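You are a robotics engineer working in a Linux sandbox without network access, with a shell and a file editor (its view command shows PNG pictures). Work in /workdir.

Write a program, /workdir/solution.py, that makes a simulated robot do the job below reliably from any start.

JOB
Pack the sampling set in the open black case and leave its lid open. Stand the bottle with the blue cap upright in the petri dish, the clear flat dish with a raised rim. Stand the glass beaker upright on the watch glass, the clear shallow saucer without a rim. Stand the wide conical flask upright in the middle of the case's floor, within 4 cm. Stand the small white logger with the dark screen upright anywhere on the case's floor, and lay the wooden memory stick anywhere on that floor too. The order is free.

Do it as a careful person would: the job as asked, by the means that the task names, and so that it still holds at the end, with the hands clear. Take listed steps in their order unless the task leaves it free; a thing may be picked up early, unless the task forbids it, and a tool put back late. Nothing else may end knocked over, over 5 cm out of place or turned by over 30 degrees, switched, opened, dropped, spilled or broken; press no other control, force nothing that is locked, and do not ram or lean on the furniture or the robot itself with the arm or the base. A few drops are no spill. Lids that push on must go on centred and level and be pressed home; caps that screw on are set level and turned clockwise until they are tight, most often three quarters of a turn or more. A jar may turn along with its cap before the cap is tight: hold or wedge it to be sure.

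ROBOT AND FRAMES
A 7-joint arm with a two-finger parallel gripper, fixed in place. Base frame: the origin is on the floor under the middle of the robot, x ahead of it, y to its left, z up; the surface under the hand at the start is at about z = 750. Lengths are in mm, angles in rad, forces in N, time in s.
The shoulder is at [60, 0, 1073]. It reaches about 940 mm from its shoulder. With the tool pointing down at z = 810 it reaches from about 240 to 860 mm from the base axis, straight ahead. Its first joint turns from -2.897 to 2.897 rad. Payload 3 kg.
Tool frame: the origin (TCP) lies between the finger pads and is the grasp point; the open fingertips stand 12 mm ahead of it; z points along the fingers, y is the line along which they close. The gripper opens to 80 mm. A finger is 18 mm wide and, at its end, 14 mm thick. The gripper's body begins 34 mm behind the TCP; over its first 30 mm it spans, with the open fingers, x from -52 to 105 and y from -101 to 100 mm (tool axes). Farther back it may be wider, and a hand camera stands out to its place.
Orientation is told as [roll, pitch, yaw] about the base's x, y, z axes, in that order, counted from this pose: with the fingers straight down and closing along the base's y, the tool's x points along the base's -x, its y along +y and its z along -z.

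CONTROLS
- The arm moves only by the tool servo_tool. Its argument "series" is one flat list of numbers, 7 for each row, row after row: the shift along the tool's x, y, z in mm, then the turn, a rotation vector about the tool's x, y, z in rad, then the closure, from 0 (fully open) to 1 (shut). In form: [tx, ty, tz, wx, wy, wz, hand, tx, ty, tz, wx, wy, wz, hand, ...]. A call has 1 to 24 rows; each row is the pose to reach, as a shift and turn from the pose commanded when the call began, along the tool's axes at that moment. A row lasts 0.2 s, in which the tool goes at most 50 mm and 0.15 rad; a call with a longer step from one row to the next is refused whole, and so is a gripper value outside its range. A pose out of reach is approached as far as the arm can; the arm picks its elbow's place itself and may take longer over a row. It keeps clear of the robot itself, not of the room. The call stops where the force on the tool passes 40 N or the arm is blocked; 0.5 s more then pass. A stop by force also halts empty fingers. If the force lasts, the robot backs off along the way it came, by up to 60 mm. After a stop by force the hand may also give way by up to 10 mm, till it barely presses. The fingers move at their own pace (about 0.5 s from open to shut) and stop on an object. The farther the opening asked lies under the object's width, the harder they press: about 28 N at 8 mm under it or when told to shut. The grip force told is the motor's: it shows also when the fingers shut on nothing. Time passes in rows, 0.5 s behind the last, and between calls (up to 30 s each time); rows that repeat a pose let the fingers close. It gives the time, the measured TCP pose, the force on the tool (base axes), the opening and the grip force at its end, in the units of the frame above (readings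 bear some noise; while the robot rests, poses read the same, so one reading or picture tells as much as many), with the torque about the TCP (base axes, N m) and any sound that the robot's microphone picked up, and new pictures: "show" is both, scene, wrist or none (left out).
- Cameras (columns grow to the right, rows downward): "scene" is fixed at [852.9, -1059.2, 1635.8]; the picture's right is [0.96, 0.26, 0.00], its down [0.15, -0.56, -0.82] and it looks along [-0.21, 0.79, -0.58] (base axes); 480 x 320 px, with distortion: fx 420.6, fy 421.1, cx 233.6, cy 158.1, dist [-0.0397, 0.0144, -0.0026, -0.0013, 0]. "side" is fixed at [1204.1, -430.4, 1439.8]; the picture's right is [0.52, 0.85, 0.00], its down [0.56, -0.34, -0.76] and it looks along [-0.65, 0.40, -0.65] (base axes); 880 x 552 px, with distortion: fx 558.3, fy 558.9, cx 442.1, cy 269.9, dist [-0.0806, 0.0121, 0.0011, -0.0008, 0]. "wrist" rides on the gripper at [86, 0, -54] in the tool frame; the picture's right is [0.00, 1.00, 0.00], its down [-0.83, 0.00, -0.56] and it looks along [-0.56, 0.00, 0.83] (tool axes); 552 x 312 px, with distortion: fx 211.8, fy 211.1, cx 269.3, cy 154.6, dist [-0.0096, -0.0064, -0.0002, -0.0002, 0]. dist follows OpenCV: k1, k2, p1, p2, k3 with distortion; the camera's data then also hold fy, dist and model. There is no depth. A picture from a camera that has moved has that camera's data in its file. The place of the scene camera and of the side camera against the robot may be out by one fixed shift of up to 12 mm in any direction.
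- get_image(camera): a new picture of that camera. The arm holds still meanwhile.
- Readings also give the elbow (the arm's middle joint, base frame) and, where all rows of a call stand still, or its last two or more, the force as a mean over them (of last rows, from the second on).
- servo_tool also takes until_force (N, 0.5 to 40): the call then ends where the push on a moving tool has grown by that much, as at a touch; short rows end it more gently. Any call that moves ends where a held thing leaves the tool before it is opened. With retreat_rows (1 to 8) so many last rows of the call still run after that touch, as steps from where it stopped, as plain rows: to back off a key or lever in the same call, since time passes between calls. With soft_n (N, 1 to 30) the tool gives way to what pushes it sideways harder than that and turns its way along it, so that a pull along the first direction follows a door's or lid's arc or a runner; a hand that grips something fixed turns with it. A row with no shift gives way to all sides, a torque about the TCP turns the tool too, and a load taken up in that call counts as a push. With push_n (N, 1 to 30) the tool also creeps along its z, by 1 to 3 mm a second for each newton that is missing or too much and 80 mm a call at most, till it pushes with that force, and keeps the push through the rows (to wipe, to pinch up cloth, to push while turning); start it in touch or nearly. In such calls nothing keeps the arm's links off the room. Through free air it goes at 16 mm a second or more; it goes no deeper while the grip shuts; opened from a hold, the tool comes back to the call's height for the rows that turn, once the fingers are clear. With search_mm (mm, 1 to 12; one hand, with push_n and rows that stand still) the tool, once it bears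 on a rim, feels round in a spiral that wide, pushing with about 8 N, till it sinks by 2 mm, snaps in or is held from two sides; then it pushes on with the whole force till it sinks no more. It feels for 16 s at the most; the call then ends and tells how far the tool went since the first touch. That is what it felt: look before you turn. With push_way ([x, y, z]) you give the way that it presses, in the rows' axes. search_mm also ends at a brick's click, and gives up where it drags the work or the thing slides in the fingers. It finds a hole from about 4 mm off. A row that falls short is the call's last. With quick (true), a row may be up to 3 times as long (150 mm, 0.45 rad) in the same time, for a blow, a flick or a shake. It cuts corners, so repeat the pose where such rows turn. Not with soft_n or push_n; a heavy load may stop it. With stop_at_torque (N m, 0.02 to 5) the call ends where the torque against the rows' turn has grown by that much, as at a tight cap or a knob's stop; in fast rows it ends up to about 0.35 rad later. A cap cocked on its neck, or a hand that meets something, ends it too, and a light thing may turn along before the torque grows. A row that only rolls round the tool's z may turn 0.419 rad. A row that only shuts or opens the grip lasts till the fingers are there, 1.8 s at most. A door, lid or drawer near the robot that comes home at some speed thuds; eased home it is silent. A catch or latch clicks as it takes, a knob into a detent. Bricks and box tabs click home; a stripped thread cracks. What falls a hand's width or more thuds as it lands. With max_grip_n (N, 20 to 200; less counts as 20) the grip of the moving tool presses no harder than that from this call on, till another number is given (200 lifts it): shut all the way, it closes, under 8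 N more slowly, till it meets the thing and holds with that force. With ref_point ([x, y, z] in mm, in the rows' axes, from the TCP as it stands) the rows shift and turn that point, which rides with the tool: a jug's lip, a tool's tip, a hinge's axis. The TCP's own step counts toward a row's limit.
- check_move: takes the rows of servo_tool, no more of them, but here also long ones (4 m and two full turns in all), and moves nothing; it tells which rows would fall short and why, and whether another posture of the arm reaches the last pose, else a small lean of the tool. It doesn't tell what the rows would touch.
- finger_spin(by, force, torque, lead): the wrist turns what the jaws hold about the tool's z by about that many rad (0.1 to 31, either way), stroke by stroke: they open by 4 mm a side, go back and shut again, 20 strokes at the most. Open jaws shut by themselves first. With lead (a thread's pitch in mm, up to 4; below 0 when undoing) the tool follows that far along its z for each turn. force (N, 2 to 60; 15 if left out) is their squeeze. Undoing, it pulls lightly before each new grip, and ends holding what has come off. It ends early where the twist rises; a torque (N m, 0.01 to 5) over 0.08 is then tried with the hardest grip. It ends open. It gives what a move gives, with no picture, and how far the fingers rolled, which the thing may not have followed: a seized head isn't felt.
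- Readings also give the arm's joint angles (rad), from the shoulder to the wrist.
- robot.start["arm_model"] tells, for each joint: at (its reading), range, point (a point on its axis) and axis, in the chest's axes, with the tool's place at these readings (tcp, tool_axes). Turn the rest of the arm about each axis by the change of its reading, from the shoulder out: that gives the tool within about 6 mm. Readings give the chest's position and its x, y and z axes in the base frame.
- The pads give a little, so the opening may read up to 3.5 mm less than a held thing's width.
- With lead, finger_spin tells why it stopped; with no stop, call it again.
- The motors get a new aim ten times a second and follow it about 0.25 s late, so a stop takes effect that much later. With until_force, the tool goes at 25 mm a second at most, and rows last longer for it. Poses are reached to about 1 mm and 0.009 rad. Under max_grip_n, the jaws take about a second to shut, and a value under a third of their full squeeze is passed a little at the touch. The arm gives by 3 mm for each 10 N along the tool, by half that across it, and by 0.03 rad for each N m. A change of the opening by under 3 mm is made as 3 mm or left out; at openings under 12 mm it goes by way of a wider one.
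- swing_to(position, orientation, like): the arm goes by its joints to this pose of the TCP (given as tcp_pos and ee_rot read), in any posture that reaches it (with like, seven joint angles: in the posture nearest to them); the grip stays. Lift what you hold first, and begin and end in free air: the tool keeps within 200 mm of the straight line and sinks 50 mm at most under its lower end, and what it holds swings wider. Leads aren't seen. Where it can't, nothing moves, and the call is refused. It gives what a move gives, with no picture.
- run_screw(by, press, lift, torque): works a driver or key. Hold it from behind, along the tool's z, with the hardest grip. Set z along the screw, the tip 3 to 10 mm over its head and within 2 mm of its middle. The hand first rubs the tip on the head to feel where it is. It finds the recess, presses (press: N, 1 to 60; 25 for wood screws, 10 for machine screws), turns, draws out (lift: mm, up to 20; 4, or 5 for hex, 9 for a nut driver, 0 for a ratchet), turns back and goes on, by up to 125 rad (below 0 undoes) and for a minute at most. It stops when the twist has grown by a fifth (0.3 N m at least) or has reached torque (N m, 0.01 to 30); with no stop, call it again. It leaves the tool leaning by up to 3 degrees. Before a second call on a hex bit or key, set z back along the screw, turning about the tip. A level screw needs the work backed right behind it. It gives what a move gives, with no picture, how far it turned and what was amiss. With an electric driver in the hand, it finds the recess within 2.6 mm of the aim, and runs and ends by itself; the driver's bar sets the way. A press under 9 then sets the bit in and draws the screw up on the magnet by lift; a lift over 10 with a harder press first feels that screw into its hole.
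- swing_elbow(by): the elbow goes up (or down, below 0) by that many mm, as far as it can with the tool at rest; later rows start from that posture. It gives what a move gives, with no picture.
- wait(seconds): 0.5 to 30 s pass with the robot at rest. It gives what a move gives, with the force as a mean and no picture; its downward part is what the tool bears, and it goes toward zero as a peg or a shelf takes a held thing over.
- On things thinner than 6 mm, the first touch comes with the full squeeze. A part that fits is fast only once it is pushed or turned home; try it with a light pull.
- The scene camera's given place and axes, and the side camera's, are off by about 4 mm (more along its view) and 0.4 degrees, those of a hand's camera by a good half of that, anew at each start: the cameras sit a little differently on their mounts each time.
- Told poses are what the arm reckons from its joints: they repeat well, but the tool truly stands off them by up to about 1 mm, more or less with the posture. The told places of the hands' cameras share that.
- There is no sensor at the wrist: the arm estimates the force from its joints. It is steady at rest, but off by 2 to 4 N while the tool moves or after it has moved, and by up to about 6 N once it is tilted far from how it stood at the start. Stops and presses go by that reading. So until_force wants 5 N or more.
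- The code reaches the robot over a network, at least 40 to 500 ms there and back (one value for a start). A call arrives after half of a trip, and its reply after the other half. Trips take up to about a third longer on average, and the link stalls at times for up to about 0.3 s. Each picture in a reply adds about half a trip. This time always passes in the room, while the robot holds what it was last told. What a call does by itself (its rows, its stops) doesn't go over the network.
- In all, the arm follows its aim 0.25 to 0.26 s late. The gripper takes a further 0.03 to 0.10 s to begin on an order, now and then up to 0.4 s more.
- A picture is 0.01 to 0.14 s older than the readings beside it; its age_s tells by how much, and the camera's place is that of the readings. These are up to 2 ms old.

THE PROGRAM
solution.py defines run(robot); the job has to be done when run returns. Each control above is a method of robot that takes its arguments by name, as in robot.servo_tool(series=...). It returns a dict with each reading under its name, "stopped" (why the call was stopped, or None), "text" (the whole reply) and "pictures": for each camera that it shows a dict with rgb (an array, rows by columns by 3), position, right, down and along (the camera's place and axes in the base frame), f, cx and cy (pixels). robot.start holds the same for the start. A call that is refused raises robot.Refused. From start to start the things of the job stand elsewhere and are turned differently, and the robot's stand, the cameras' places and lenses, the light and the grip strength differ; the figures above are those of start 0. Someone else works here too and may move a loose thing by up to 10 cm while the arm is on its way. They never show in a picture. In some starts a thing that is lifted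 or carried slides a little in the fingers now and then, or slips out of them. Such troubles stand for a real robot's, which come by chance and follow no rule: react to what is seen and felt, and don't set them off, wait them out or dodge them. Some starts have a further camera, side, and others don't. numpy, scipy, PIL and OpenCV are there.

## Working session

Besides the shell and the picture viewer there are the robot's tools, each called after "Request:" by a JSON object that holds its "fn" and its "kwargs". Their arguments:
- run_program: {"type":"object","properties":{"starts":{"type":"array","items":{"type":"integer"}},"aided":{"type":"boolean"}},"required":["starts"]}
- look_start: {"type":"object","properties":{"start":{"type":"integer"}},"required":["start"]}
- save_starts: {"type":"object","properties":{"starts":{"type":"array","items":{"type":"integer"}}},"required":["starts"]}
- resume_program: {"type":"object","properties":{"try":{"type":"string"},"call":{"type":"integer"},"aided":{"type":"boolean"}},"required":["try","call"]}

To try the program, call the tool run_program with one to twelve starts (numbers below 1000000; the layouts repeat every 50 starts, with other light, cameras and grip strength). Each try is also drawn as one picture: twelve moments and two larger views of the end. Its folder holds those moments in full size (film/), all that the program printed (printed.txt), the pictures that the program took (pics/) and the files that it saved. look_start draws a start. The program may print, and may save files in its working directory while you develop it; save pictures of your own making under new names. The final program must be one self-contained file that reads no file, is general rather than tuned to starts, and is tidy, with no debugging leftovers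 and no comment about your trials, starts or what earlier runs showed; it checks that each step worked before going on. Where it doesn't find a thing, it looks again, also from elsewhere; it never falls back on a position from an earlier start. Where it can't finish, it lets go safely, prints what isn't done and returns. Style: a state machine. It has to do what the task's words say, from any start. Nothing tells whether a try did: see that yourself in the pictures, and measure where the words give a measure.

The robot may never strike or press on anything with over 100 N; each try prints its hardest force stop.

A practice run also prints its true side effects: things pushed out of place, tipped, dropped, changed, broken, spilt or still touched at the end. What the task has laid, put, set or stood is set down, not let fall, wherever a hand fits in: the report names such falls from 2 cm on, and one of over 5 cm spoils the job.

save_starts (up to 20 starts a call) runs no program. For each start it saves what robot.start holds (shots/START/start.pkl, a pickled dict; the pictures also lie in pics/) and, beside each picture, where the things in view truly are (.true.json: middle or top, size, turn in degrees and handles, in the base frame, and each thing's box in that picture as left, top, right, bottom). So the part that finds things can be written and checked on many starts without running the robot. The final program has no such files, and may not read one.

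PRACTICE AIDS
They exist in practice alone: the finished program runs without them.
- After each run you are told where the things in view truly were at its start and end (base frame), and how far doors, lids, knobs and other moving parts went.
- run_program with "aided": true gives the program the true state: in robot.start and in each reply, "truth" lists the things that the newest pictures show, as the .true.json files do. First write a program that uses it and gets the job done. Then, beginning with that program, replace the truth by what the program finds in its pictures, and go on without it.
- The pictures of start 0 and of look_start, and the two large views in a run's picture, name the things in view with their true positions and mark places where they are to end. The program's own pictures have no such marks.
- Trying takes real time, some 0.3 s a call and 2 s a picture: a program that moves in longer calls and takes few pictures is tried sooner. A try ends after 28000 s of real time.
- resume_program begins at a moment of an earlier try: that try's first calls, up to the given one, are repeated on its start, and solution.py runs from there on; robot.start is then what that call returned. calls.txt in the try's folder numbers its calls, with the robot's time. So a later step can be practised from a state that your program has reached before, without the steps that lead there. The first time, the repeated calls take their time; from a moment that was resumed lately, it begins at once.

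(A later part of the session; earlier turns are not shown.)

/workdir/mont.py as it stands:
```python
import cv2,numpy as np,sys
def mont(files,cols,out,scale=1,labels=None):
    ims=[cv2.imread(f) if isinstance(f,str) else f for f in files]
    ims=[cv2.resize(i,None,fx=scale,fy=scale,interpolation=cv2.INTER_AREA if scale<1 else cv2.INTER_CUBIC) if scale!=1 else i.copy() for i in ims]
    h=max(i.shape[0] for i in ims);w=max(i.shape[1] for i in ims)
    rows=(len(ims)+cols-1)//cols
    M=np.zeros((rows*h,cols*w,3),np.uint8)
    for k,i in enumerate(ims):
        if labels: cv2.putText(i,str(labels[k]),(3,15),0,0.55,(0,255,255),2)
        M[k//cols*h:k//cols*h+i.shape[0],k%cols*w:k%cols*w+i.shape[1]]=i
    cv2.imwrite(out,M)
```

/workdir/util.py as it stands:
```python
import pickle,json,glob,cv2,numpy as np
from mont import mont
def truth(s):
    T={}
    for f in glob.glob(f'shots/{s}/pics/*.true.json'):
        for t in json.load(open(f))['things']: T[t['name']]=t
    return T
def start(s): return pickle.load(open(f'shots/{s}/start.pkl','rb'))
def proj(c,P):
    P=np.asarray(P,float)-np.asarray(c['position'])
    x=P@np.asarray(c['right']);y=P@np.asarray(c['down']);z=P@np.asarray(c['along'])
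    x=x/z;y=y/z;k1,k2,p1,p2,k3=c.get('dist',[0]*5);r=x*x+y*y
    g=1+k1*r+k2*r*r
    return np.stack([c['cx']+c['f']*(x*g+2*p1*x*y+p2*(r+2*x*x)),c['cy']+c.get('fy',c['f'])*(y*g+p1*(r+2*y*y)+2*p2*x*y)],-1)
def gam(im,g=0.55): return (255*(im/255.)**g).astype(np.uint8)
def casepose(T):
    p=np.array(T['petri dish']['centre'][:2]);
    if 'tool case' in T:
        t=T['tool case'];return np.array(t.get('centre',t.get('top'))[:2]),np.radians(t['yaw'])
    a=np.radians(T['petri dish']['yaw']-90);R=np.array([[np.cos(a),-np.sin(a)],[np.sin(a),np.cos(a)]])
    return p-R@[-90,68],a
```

View /workdir/v/a.png

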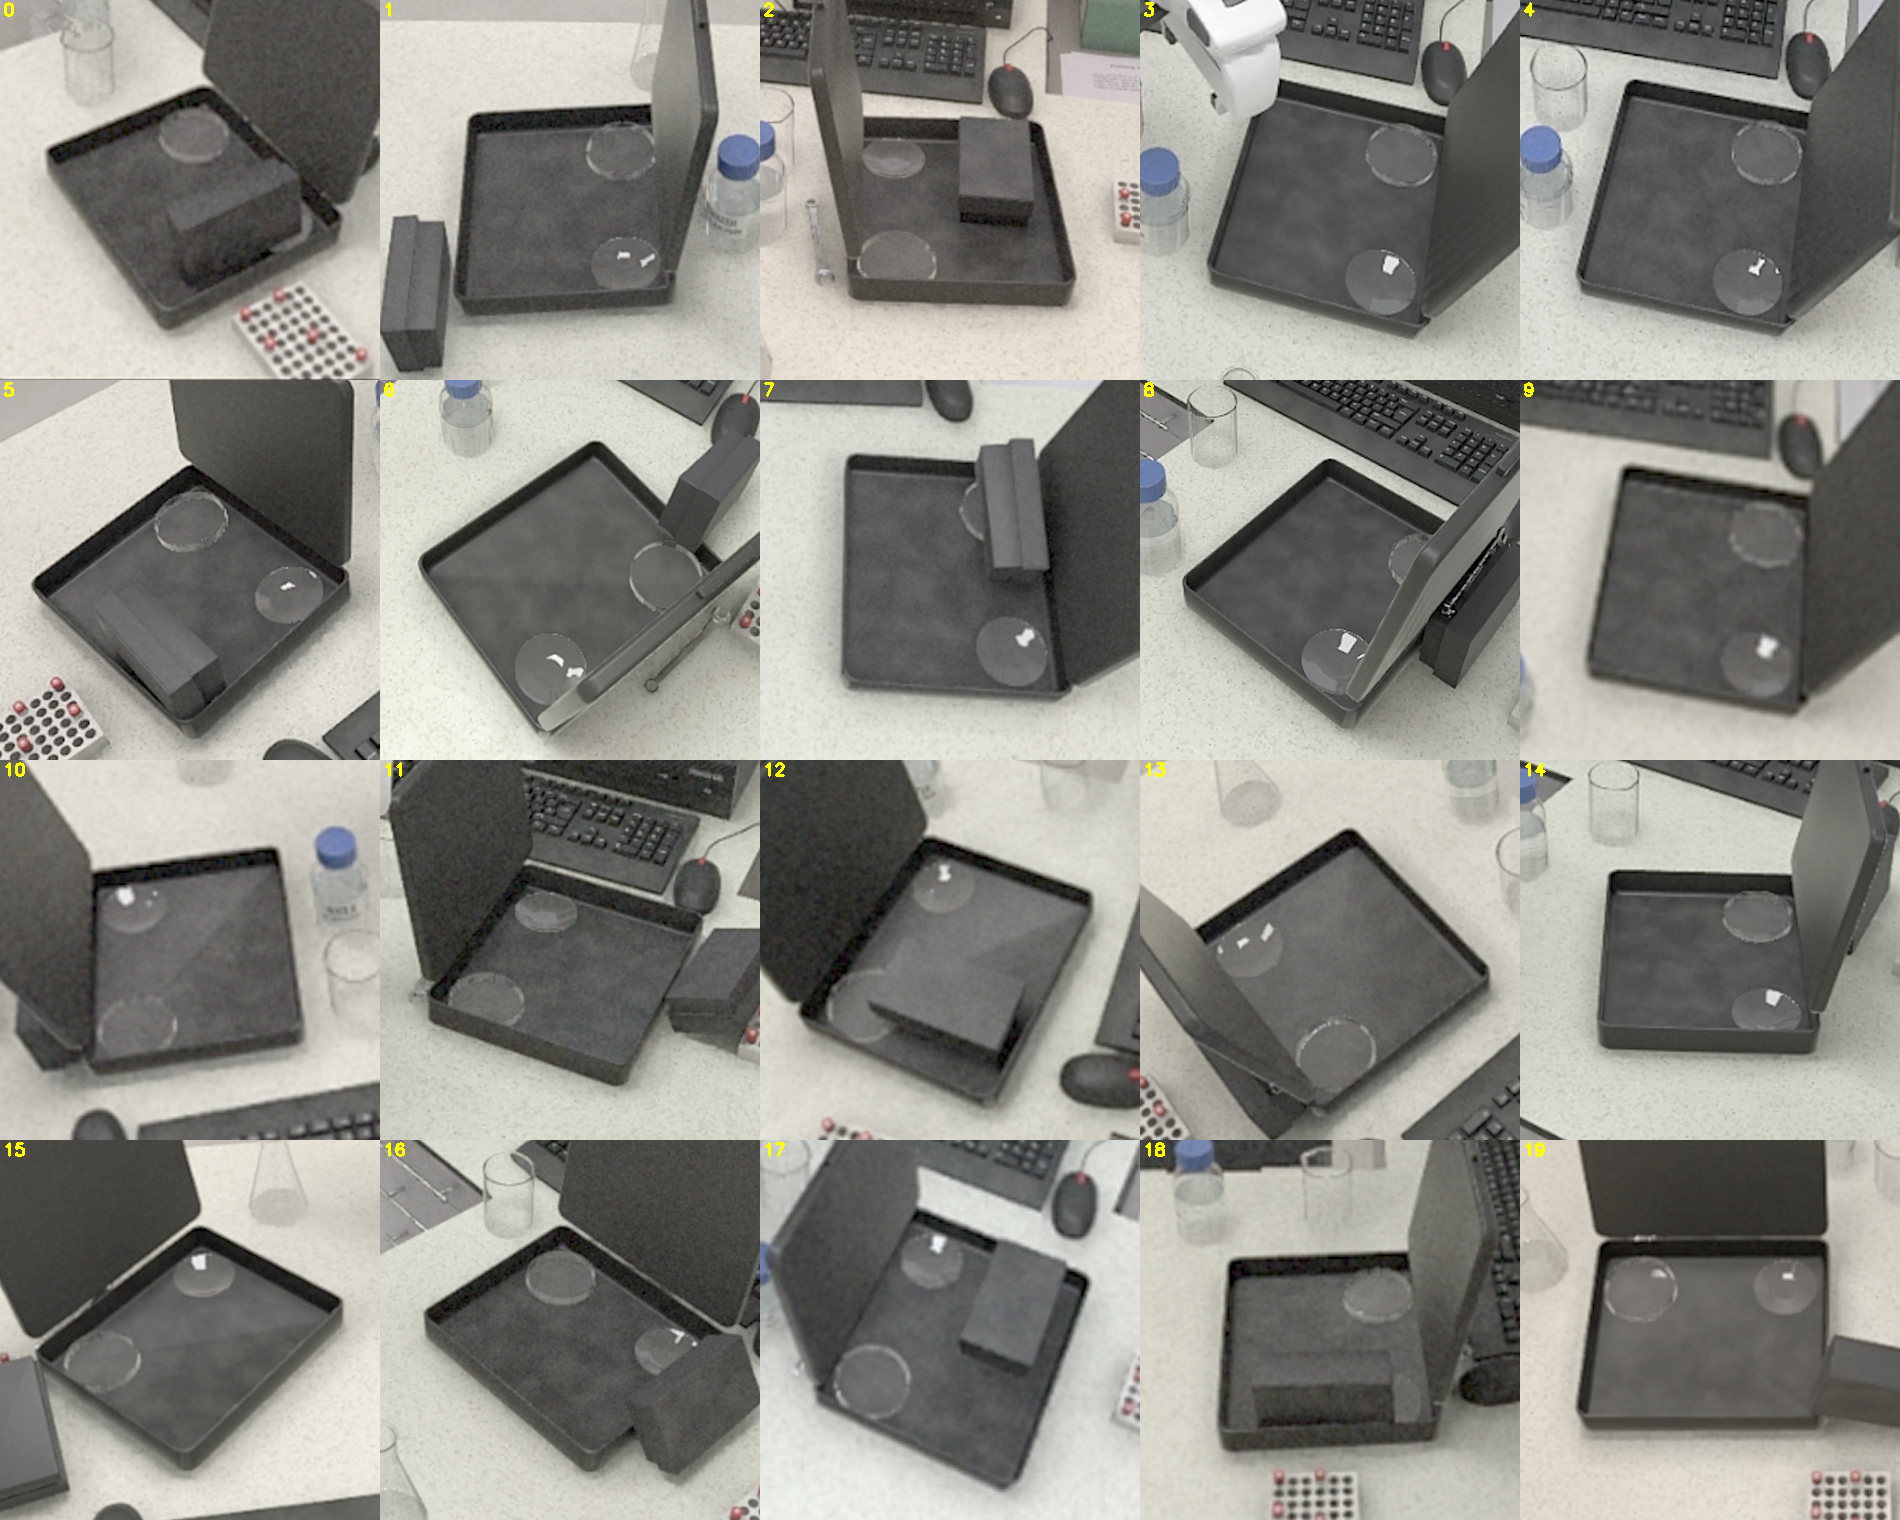

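View /workdir/v/b.png

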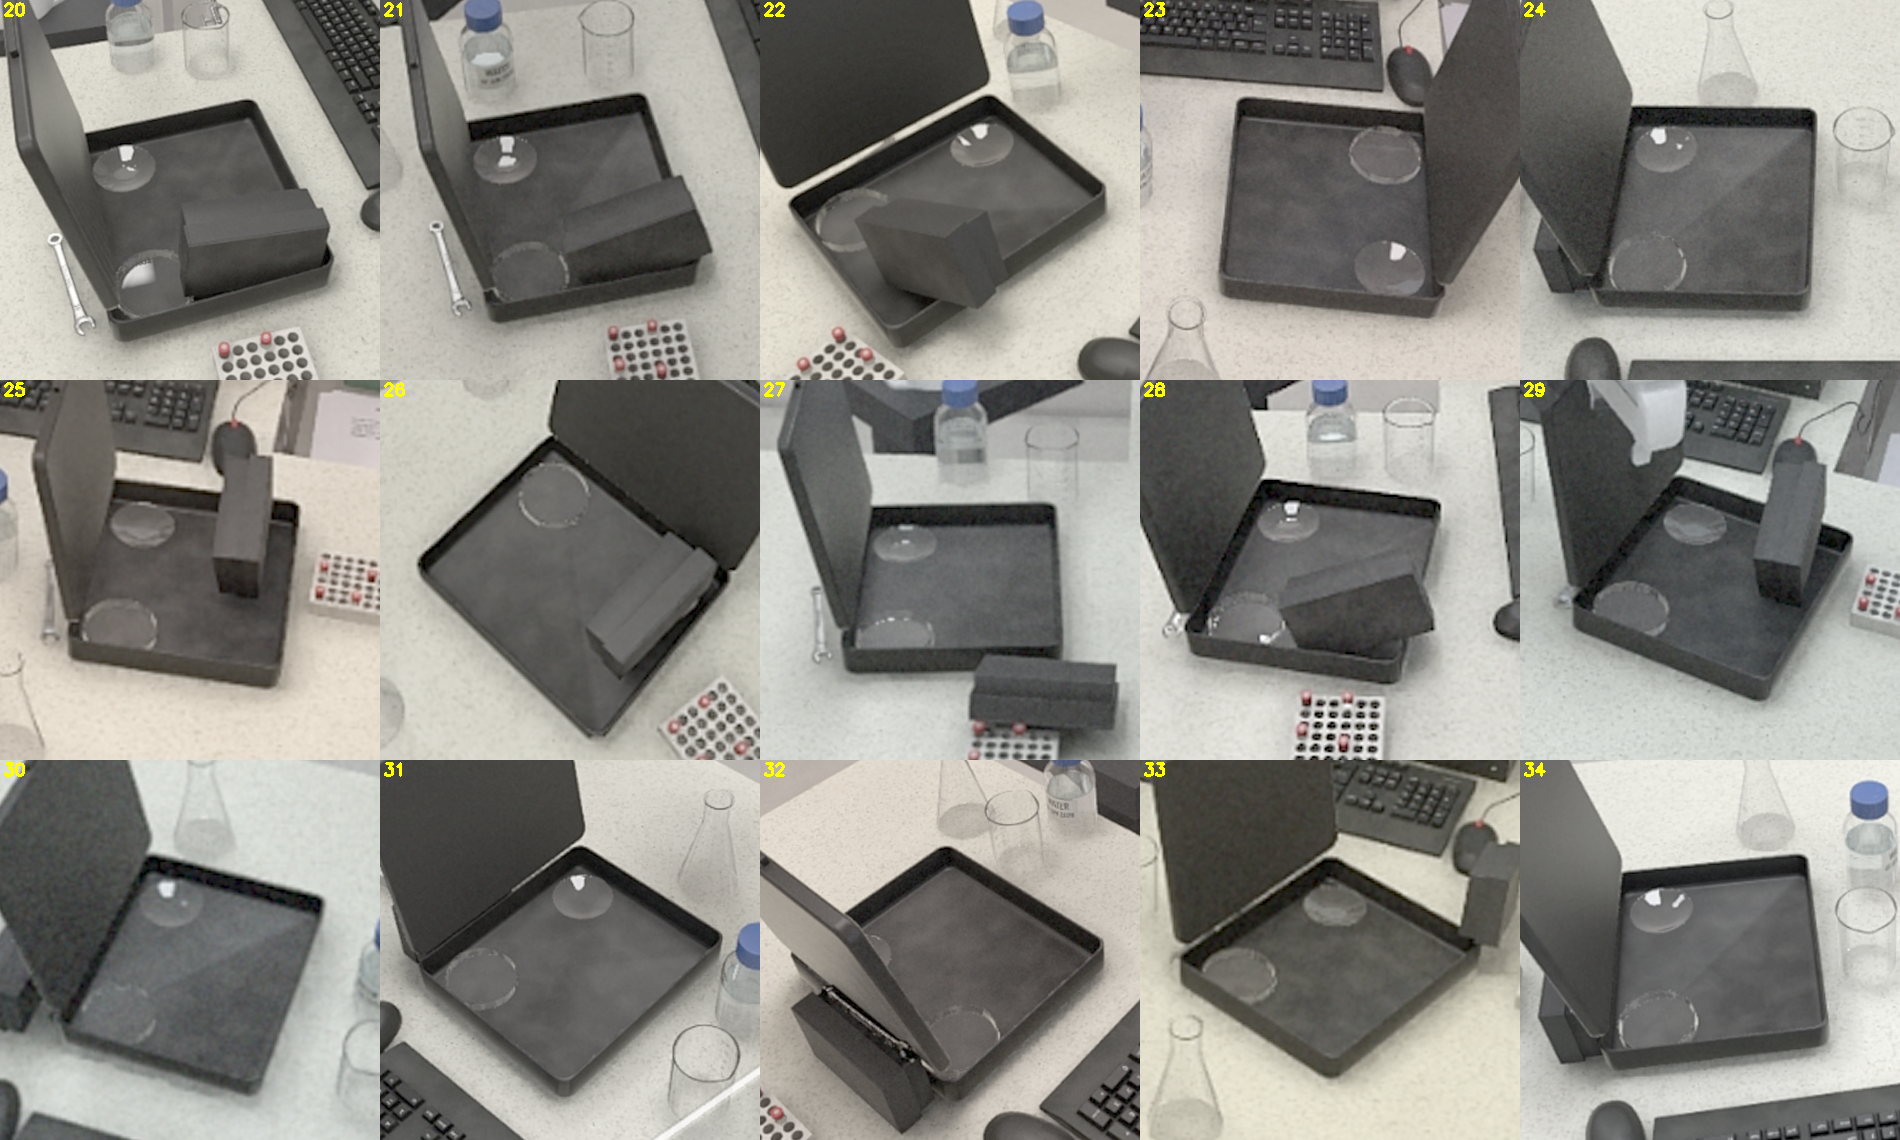

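View /workdir/v/c.png

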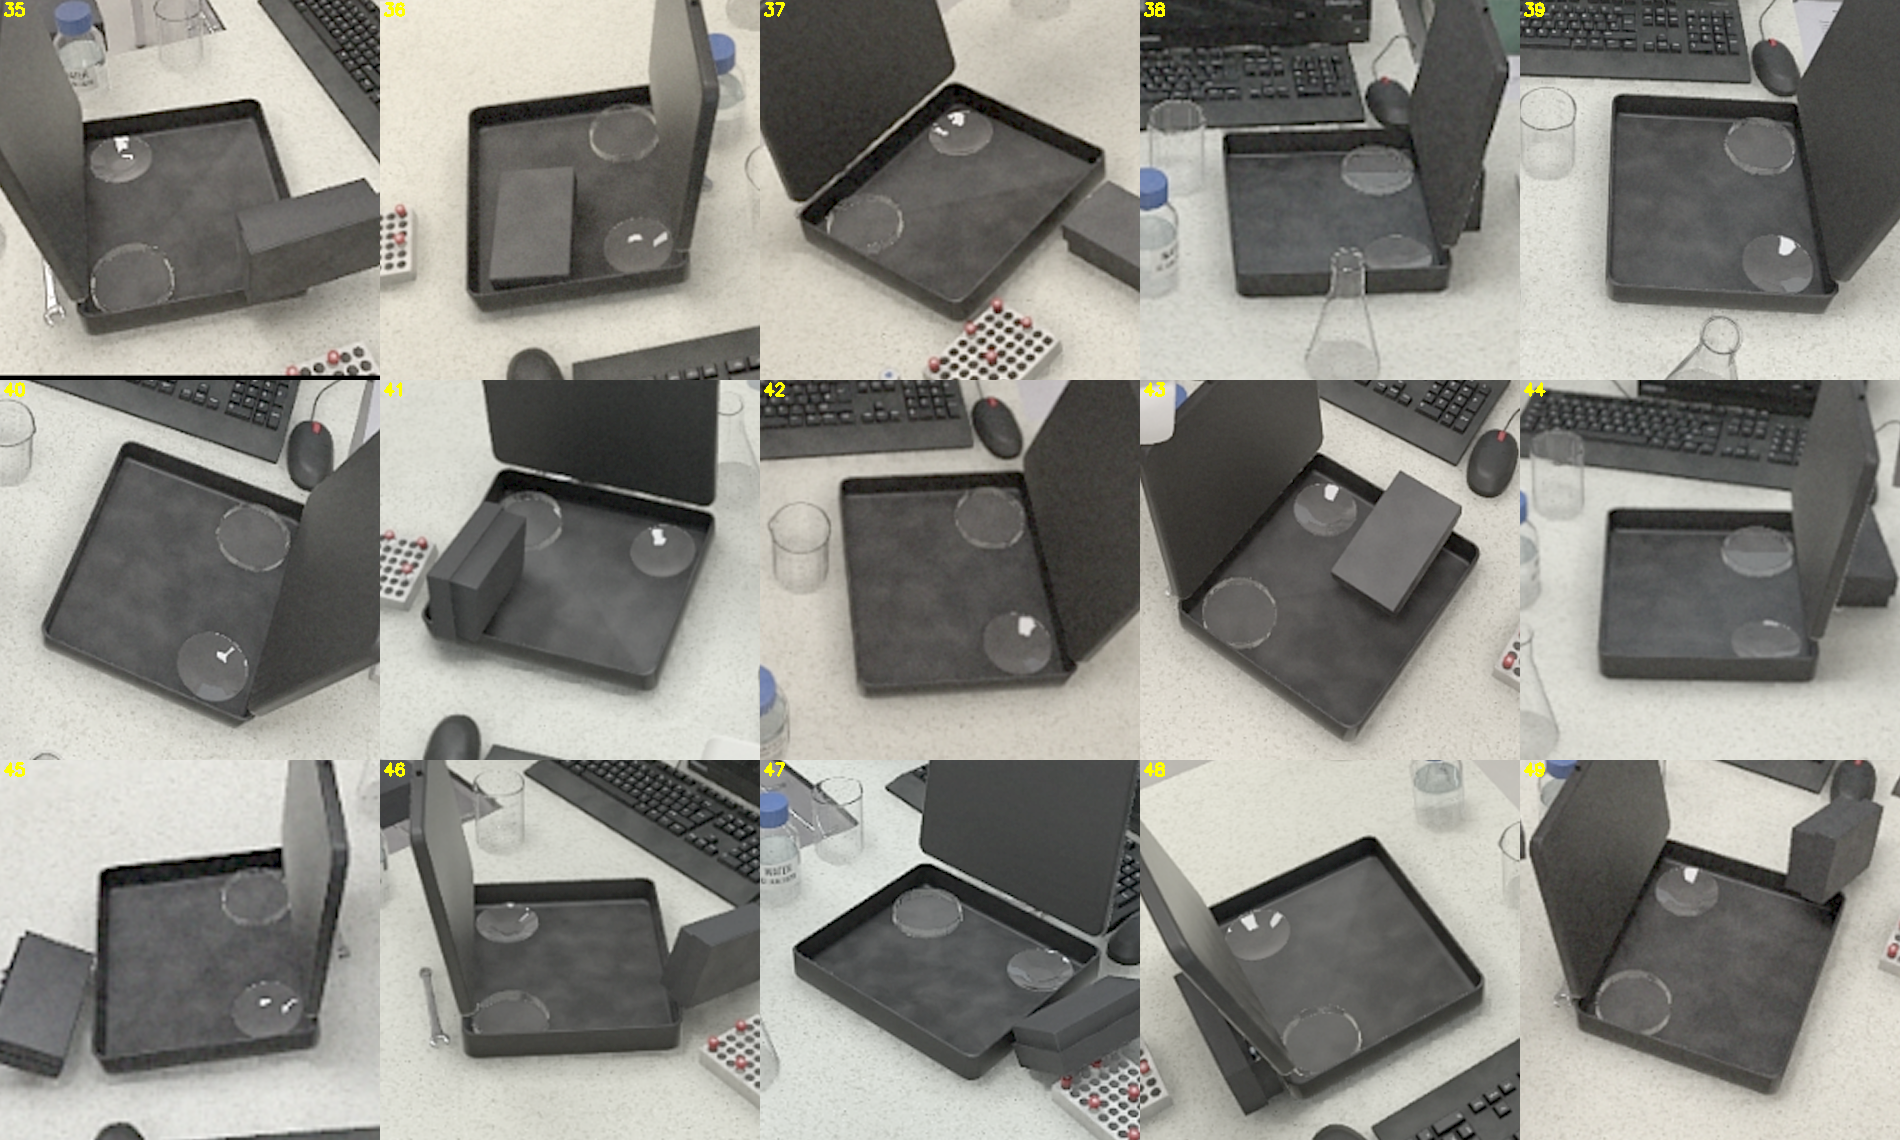

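```bash
cd /workdir
cat > solution.py <<'E'
import numpy as np, pickle, time, os, sys
from scipy.spatial.transform import Rotation as Rot
R0=np.diag([-1.,1,-1])
def rot(r): return Rot.from_euler('xyz',r['ee_rot']).as_matrix()@R0
def orient(yaw,tilt=0):
    return Rot.from_euler('z',yaw).as_matrix()@Rot.from_euler('y',tilt).as_matrix()@R0
def run(robot):
    print(os.getcwd(), os.listdir('.'), os.path.exists('/workdir/util.py'), os.cpu_count())
    log=[]; S={'r':robot.start}
    T={t['name']:t for t in robot.start['truth']}
    print(list(T))
    def go(p,R,hand=0,show='none'):
        r=S['r'];p0=np.array(r['tcp_pos']);Ra=rot(r)
        d=Ra.T@(np.array(p)-p0);w=Rot.from_matrix(Ra.T@R).as_rotvec()
        n=int(max(1,np.ceil(np.linalg.norm(d)/40),np.ceil(np.linalg.norm(w)/.13)))
        rows=[]
        for i in range(1,n+1): rows+= [*(d*i/n),*(w*i/n),hand]
        t=time.time()
        r=robot.servo_tool(series=[float(x) for x in rows],show=show);S['r']=r;log.append(r)
        print(n,'rows',round(time.time()-t,2),'s t',r['time'],np.round(np.array(r['tcp_pos'])-p,1),np.round(Rot.from_matrix(rot(r).T@R).as_rotvec(),3),r['joint angles'],r['force'],r['stopped'])
        return r
    t=T['tool case'];c=np.array(t.get('centre',t.get('top')));a=np.radians(t['yaw'])
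    p=np.array(robot.start['tcp_pos']);p[2]=1150
    r=go(p,orient(0));print(r['text'])
    go([c[0],c[1],1150],orient(0,0.55),show='wrist')
    go([c[0],c[1],1120],orient(0,0.55),show='both')
    log.append(robot.get_image(camera='side'));print(log[-1].keys(),log[-1]['text'])
    for n in ['water bottle','lab beaker','conical flask']:
        q=T[n]['centre']
        go([q[0],q[1],1120],orient(0,0.0))
        go([q[0]+20,q[1],1020],orient(0,0.3),show='wrist')
        go([q[0],q[1],T[n]['foot_top_z'][1]+50],orient(0,0.0),show='wrist')
        go([q[0],q[1],1120],orient(0,0.0))
    for hand in [0.5,1,0]:
        go([450,0,1120],orient(0,0.0),hand=hand,show='wrist')
    log.append(robot.get_image(camera='side'))
    for y in [-.8,-1.6,-.8,0,.8,1.6,2.4,3.1]:
        go([450,0,1120],orient(y,0.0),show='wrist')
        if y in(1.6,3.1):log.append(robot.get_image(camera='side'))
    print(robot.check_move(series=[0,0,100,0,0,0,0,600,0,0,0,0,0,0])['text'])
    for by in (-60,60): 
        r=robot.swing_elbow(by=by);print(r['text']);S['r']=r
        go([470,0,1120],orient(3.1,0.0));go([450,0,1120],orient(3.1,0.0))
    r=robot.swing_to(position=[450,0,1120],orientation=[0,0,0],like=[0.5,-.3,-.5,2.2,0,1.2,0]);print(r['text']);S['r']=r
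    go([470,0,1120],orient(0,0.0));go([450,0,1120],orient(0,0.0));go([550,0,1120],orient(0,0.0));go([450,0,1120],orient(0,0.0))
    pickle.dump(log,open('log.pkl','wb'))
E
```

```text
(no output)
```

Request:
{"fn": "run_program", "kwargs": {"starts": [0], "aided": true}}

```text
start 0: the program ran to its end; ended at 74 s after 42 calls; force stops 0; side effects: none; picture: runs/004_start0/film.png
truly, at the start (base frame, mm): wooden memory stick middle [790.0, 216.0, 851.0], turned 116.0 degrees; tool case top [682.0, -260.0, 754.0], turned -44.0 degrees; room logger middle [930.0, 62.0, 884.0], turned 145.0 degrees; water bottle middle [466.0, 16.0, 818.0], turned -41.0 degrees; petri dish middle [664.0, -149.0, 761.0], turned 46.0 degrees; lab beaker middle [499.0, -83.0, 797.0], turned 38.0 degrees; watch glass middle [793.0, -274.0, 760.0], turned 47.0 degrees; conical flask middle [417.0, -426.0, 822.0], turned 178.0 degrees; cap middle [466.0, 16.0, 879.0], turned -41.0 degrees; tool case lid middle [778.0, -160.0, 933.0], turned to 100.0 degrees (shut 0.0, open 100.0); space key middle [622.0, 120.0, 771.0], slid to -0.0 (shut 0.0, open 3.0); second alt key middle [673.0, 71.0, 771.0], slid to -0.0 (shut 0.0, open 3.0); alt key middle [570.0, 169.0, 771.0], slid to -0.0 (shut 0.0, open 3.0); sys key middle [691.0, 54.0, 771.0], slid to -0.0 (shut 0.0, open 3.0); letter n key middle [647.0, 122.0, 771.0], slid to -0.0 (shut 0.0, open 3.0); letter b key middle [633.0, 135.0, 771.0], slid to -0.0 (shut 0.0, open 3.0)
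truly, at the end (base frame, mm): wooden memory stick middle [790.0, 216.0, 851.0], turned 116.0 degrees; tool case top [682.0, -260.0, 754.0], turned -44.0 degrees; room logger middle [930.0, 62.0, 884.0], turned 145.0 degrees; water bottle middle [466.0, 16.0, 818.0], turned -41.0 degrees; petri dish middle [664.0, -149.0, 761.0], turned 46.0 degrees; lab beaker middle [499.0, -83.0, 797.0], turned 38.0 degrees; watch glass middle [793.0, -274.0, 760.0], turned 47.0 degrees; conical flask middle [417.0, -426.0, 822.0], turned 178.0 degrees; cap middle [466.0, 16.0, 879.0], turned -41.0 degrees; alt key middle [570.0, 169.0, 771.0], slid to -0.0 (shut 0.0, open 3.0); space key middle [622.0, 120.0, 771.0], slid to -0.0 (shut 0.0, open 3.0); fn key middle [553.0, 185.0, 771.0], slid to -0.0 (shut 0.0, open 3.0); tool case lid middle [778.0, -160.0, 933.0], turned to 100.0 degrees (shut 0.0, open 100.0); ctrl key middle [536.0, 202.0, 771.0], slid to -0.0 (shut 0.0, open 3.0); letter c key middle [606.0, 161.0, 771.0], slid to -0.0 (shut 0.0, open 3.0); letter x key middle [592.0, 175.0, 771.0], slid to -0.0 (shut 0.0, open 3.0)
truly, parts that move: tool case lid turns from 0 (shut) to 100 (open) degrees: 100 at the start, 100 to 100 on the way, 100 at the end; space key slides from 0 (shut) to 3 (open) mm: -0 at the start, -0 to -0 on the way, -0 at the end; second alt key slides from 0 (shut) to 3 (open) mm: -0 at the start, -0 to -0 on the way, -0 at the end; alt key slides from 0 (shut) to 3 (open) mm: -0 at the start, -0 to -0 on the way, -0 at the end; sys key slides from 0 (shut) to 3 (open) mm: -0 at the start, -0 to -0 on the way, -0 at the end; letter n key slides from 0 (shut) to 3 (open) mm: -0 at the start, -0 to -0 on the way, -0 at the end; letter b key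 slides from 0 (shut) to 3 (open) mm: -0 at the start, -0 to -0 on the way, -0 at the end; fn key slides from 0 (shut) to 3 (open) mm: -0 at the start, -0 to -0 on the way, -0 at the end
473, -0.574, -0.408, 2.456, -0.229, 1.225, -2.197] [0.6, 1.2, 0.3] None
6 rows 2.3 s t 55.5 [0.2 0.5 0. ] [0.002 0.003 0.003] [0.62, -0.607, -0.525, 2.445, -0.307, 1.257, -2.829] [-1.8, 0.4, -0.4] None
would fall short: row 2 (row 2: the arm is stretched; short by 220.0 mm and 0.0 rad; no clear posture reaches the last pose from here)
time: 58.0
tcp_pos: [450.2, 0.1, 1120.0]
ee_rot: [0.001, -0.003, 3.099]
force: [-0.9, 0.1, 0.8]
wrist_torque: [0.13, 0.08, -0.02]
opening: 80.0
finger_force: 0.1
joint angles: [1.107, -0.88, -0.864, 2.412, -0.634, 1.435, -2.532]
elbow: [22.1, -215.0, 1316.0]
chest position: [0.0, -0.1, 1073.1]
chest axes: [[1.0, 0.0, 0.0], [0.0, 1.0, 0.0], [0.0, 0.0, 1.0]]
1 rows 0.87 s t 59.0 [0.  0.5 0.7] [0.002 0.007 0.   ] [1.147, -0.824, -0.909, 2.358, -0.625, 1.414, -2.553] [-0.4, -1.6, 0.2] None
1 rows 0.94 s t 60.1 [-0.3 -1.2  0.1] [-0.    -0.005  0.   ] [1.091, -0.883, -0.857, 2.421, -0.635, 1.422, -2.536] [-0.4, 0.4, 0.4] None
time: 61.8
tcp_pos: [449.5, -0.4, 1120.0]
ee_rot: [0.0, 0.007, 3.1]
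force: [-0.3, -0.8, 0.5]
wrist_torque: [0.19, 0.06, -0.12]
opening: 80.0
finger_force: 0.1
joint angles: [0.625, -0.621, -0.532, 2.456, -0.319, 1.246, -2.819]
elbow: [-18.0, -108.1, 1371.2]
chest position: [0.0, 0.1, 1073.1]
chest axes: [[1.0, 0.0, 0.0], [0.0, 1.0, 0.0], [0.0, 0.0, 1.0]]
1 rows 1.27 s t 62.8 [ 0.1 -0.1 -0.2] [ 0.002 -0.     0.   ] [0.651, -0.546, -0.562, 2.396, -0.298, 1.236, -2.841] [-0.1, -0.8, 0.3] None
1 rows 0.78 s t 63.8 [ 0.5  0.6 -0.9] [ 0.004 -0.003 -0.   ] [0.628, -0.614, -0.532, 2.45, -0.318, 1.25, -2.817] [-0.6, -0.8, 1.3] None
time: 68.8
tcp_pos: [450.0, -0.3, 1120.0]
ee_rot: [-0.002, -0.002, 0.003]
force: [-0.6, -0.3, -0.7]
wrist_torque: [0.11, -0.08, -0.15]
opening: 80.0
finger_force: 0.0
joint angles: [0.323, -0.546, -0.279, 2.459, -0.157, 1.215, 0.133]
elbow: [-24.0, -52.0, 1384.2]
chest position: [0.0, 0.0, 1073.1]
chest axes: [[1.0, 0.0, 0.0], [0.0, 1.0, 0.0], [0.0, 0.0, 1.0]]
1 rows 1.3 s t 69.9 [-0.2  0.6 -0.8] [-0.002 -0.001 -0.004] [0.33, -0.476, -0.288, 2.407, -0.141, 1.199, 0.129] [-1.0, -1.2, 0.3] None
1 rows 0.79 s t 70.9 [ 0.  -0.6  0.9] [ 0.005  0.    -0.004] [0.319, -0.546, -0.279, 2.457, -0.147, 1.215, 0.134] [-1.0, -1.1, 1.1] None
3 rows 1.2 s t 72.3 [ 0.7  0.5 -0.5] [-0.002 -0.004  0.007] [0.347, -0.213, -0.323, 2.169, -0.075, 1.18, 0.054] [-1.4, 0.6, 1.9] None
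3 rows 1.08 s t 73.8 [-1.4 -0.  -0.1] [-0.002  0.005  0.004] [0.328, -0.553, -0.283, 2.466, -0.161, 1.21, 0.138] [-2.2, 0.5, 1.2] None
```

```bash
cd /workdir; ls runs/004_start0 runs/004_start0/pics runs/004_start0/film; cut -c1-250 runs/004_start0/printed.txt | head -64; head -5 runs/004_start0/calls.txt | cut -c1-300
```

```text
runs/004_start0:
calls.txt
film
film.png
log.pkl
pics
printed.txt
solution.py

runs/004_start0/film:
00_0s.png
01_5s.png
02_11s.png
03_21s.png
04_27s.png
05_32s.png
06_38s.png
07_46s.png
08_51s.png
09_62s.png
10_69s.png
11_74s.png

runs/004_start0/pics:
000_scene.json
000_scene.png
000_side.json
000_side.png
000_wrist.json
000_wrist.png
002_wrist.json
002_wrist.png
003_scene.json
003_scene.png
003_wrist.json
003_wrist.png
004_side.json
004_side.png
006_wrist.json
006_wrist.png
008_wrist.json
008_wrist.png
012_wrist.json
012_wrist.png
013_wrist.json
013_wrist.png
017_wrist.json
017_wrist.png
018_wrist.json
018_wrist.png
021_wrist.json
021_wrist.png
023_wrist.json
023_wrist.png
024_wrist.json
024_wrist.png
025_side.json
025_side.png
026_wrist.json
026_wrist.png
028_wrist.json
028_wrist.png
029_wrist.json
029_wrist.png
030_wrist.json
030_wrist.png
032_wrist.json
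032_wrist.png
033_wrist.json
033_wrist.png
034_side.json
034_side.png
036_wrist.json
036_wrist.png
037_wrist.json
037_wrist.png
038_side.json
038_side.png
/workdir/runs/004_start0 ['.link', 'solution.py', 'printed.txt', 'pics'] True 2
['wooden memory stick', 'tool case', 'room logger', 'water bottle', 'petri dish', 'lab beaker', 'watch glass', 'conical flask', 'cap', 'tool case lid', 'space key', 'second alt key', 'alt key', 'sys key', 'letter n key', 'letter b key']
3 rows 1.33 s t 1.3 [-0.2 -0.8 -0.4] [0.    0.002 0.   ] [-0.082, -0.442, -0.019, 2.32, -0.007, 1.262, -0.096] [-1.4, -0.6, 0.8] None
time: 1.3
tcp_pos: [476.7, -42.9, 1149.6]
ee_rot: [0.0, -0.002, 0.0]
force: [-1.4, -0.6, 0.8]
wrist_torque: [0.07, -0.19, 0.01]
opening: 80.0
finger_force: 0.0
joint angles: [-0.082, -0.442, -0.019, 2.32, -0.007, 1.262, -0.096]
elbow: [-0.9, 3.0, 1393.9]
joints allow a turn about the tool's z of: [3.142, -4.538]
chest position: [0.1, 0.0, 1073.1]
chest axes: [[1.0, 0.0, -0.0001], [0.0, 1.0, 0.0], [0.0001, 0.0, 1.0]]
8 rows 3.85 s t 4.1 [-24.   25.   -0.4] [0.002 0.063 0.004] [-0.267, 0.897, -0.152, 0.457, -0.075, 2.246, -0.426] [0.0, -0.4, 1.5] None
2 rows 2.25 s t 5.3 [-23.8  25.3  28.5] [0.003 0.061 0.004] [-0.267, 0.899, -0.152, 0.457, -0.075, 2.246, -0.426] [-0.3, -0.3, 0.8] None
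dict_keys(['stopped', 'text', 'taken', 'truth', 'pictures']) taken
8 rows 2.72 s t 9.2 [ 0.7  0.  -2. ] [-0.008  0.004 -0.   ] [0.068, -0.468, -0.023, 2.423, -0.019, 1.183, 0.054] [-0.4, 0.5, 1.1] None
3 rows 2.04 s t 10.6 [-1.3 -0.5  0.8] [ 0.001 -0.004  0.004] [0.07, -0.129, -0.037, 2.311, 0.007, 1.265, 0.028] [0.1, 0.4, -0.2] None
3 rows 2.4 s t 12.2 [0.3 0.8 0.9] [ 0.002 -0.003 -0.005] [0.068, -0.192, -0.028, 2.681, -0.007, 0.656, 0.052] [-1.7, 0.4, 1.0] None
5 rows 2.12 s t 14.1 [-0.7 -0.1 -0.2] [0.002 0.005 0.003] [0.065, -0.473, -0.023, 2.423, -0.01, 1.187, 0.045] [-1.1, 0.8, 1.0] None
3 rows 1.42 s t 15.7 [-0.2 -0.6 -0.6] [-0.005 -0.007 -0.003] [-0.014, -0.34, -0.155, 2.302, -0.063, 1.183, -0.134] [-0.4, -0.1, 0.6] None
3 rows 2.79 s t 17.2 [0.6 1.5 0.5] [0.003 0.002 0.007] [-0.003, -0.012, -0.155, 2.176, -0.047, 1.274, -0.143] [0.2, -1.0, 0.9] None
4 rows 2.47 s t 19.1 [ 0.4 -0.6 -0.3] [-0.002 -0.002 -0.002] [-0.019, 0.023, -0.168, 2.573, 0.003, 0.548, -0.188] [-0.3, -0.3, 0.8] None
6 rows 2.01 s t 21.2 [-1.7 -0.2 -0.6] [-0.001  0.005 -0.002] [-0.03, -0.351, -0.143, 2.314, -0.054, 1.169, -0.141] [0.6, -0.1, 1.0] None
9 rows 3.46 s t 24.0 [0.2 0.4 0. ] [ 0.002 -0.003  0.002] [-0.281, -0.007, -0.59, 1.948, -0.005, 1.204, -0.871] [-0.1, 0.0, 1.1] None
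3 rows 2.27 s t 25.4 [ 0.6 -0.1  0.5] [ 0.003 -0.004 -0.004] [-0.265, 0.272, -0.56, 1.869, -0.08, 1.251, -0.787] [-0.8, 1.1, 0.9] None
3 rows 2.22 s t 27.1 [ 0.6 -0.6 -0.5] [-0.004  0.     0.003] [-0.354, 0.218, -0.527, 2.176, 0.152, 0.778, -0.983] [-0.2, 0.2, 0.3] None
5 rows 2.28 s t 29.1 [-1.3  0.4  0.4] [0.002 0.004 0.002] [-0.33, -0.014, -0.543, 1.955, -0.003, 1.197, -0.873] [0.8, -0.9, -0.5] None
11 rows 3.62 s t 32.2 [ 1.   0.2 -0.8] [-0.004  0.004 -0.004] [-0.002, -0.52, 0.003, 2.461, -0.002, 1.197, 0.005] [-0.3, -1.5, -0.7] None
1 rows 2.98 s t 33.9 [ 0.1 -0.9  0.2] [ 0.007  0.002 -0.001] [0.0, -0.522, -0.003, 2.459, 0.005, 1.203, -0.003] [0.5, -0.4, -0.2] None
1 rows 2.06 s t 35.6 [-0.1  0.1 -0.1] [-0.003 -0.004  0.003] [0.0, -0.52, 0.002, 2.457, -0.002, 1.206, -0.002] [-0.4, -0.2, 0.7] None
7 rows 2.84 s t 38.5 [ 0.  -0.2 -0.2] [-0.002 -0.003 -0.003] [-0.154, -0.524, 0.133, 2.457, 0.072, 1.21, 0.738] [0.6, -0.3, -0.8] None
7 rows 3.1 s t 40.8 [0.4 0.3 0.1] [ 0.003  0.    -0.002] [-0.309, -0.543, 0.269, 2.459, 0.147, 1.211, 1.473] [-1.5, -1.1, 0.3] None
7 rows 2.77 s t 43.3 [-0.3 -0.2 -0.1] [ 0.004 -0.002  0.008] [-0.148, -0.527, 0.127, 2.461, 0.072, 1.204, 0.73] [-0.6, 0.7, 1.2] None
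7 rows 3.03 s t 45.7 [0.2 0.1 0.2] [-0.007 -0.002 -0.003] [0.003, -0.52, 0.0, 2.457, -0.007, 1.206, 0.009] [0.2, -0.3, 0.7] None
7 rows 2.84 s t 48.0 [0.1 0.1 0.2] [ 0.001 -0.002  0.001] [0.157, -0.525, -0.136, 2.457, -0.073, 1.208, -0.735] [-1.1, -1.0, 1.1] None
7 rows 2.54 s t 50.5 [-0.1 -0.2 -0.3] [-0.004  0.002 -0.001] [0.312, -0.546, -0.272, 2.461, -0.148, 1.21, -1.468] [-1.8, -0.3, 0.2] None
7 rows 2.63 s t 53.3 [ 0.1 -0.1 -0.1] [-0.004 -0.     0.   ] [0.473, -0.574, -0.408, 2.456, -0.229, 1.225, -2.197] [0.6, 1.2, 0.3] None
6 rows 2.3 s t 55.5 [0.2 0.5 0. ] [0.002 0.003 0.003] [0.62, -0.607, -0.525, 2.445, -0.307, 1.257, -2.829] [-1.8, 0.4, -0.4] None
would fall short: row 2 (row 2: the arm is stretched; short by 220.0 mm and 0.0 rad; no clear posture reaches the last pose from here)
time: 58.0
tcp_pos: [450.2, 0.1, 1120.0]
ee_rot: [0.001, -0.003, 3.099]
force: [-0.9, 0.1, 0.8]
wrist_torque: [0.13, 0.08, -0.02]
opening: 80.0
finger_force: 0.1
joint angles: [1.107, -0.88, -0.864, 2.412, -0.634, 1.435, -2.532]
elbow: [22.1, -215.0, 1316.0]
chest position: [0.0, -0.1, 1073.1]
chest axes: [[1.0, 0.0, 0.0], [0.0, 1.0, 0.0], [0.0, 0.0, 1.0]]
1 rows 0.87 s t 59.0 [0.  0.5 0.7] [0.002 0.007 0.   ] [1.147, -0.824, -0.909, 2.358, -0.625, 1.414, -2.553] [-0.4, -1.6, 0.2] None
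1 rows 0.94 s t 60.1 [-0.3 -1.2  0.1] [-0.    -0.005  0.   ] [1.091, -0.883, -0.857, 2.421, -0.635, 1.422, -2.536] [-0.4, 0.4, 0.4] None
time: 61.8
tcp_pos: [449.5, -0.4, 1120.0]
ee_rot: [0.0, 0.007, 3.1]
force: [-0.3, -0.8, 0.5]
wrist_torque: [0.19, 0.06, -0.12]
opening: 80.0
finger_force: 0.1
joint angles: [0.625, -0.621, -0.532, 2.456, -0.319, 1.246, -2.819]
elbow: [-18.0, -108.1, 1371.2]
1 1.3 s servo_tool
2 4.1 s servo_tool
3 5.3 s servo_tool
4 5.9 s get_image
5 9.2 s servo_tool
```

```bash
cd /workdir; python3 -c "
from util import *
d='runs/004_start0/pics/'
mont([cv2.imread(d+n+'_wrist.png') for n in ['003','006','008','012','013','017','018','021','023']],3,'v/a.png',1.15)
im=[cv2.imread(d+n+'_side.png')[0:300,200:650] for n in ['025','034','038']]+[cv2.imread(d+'004_side.png')[0:300,200:650]]
mont(im,2,'v/b.png',1.8)
"
```

```text
(no output)
```

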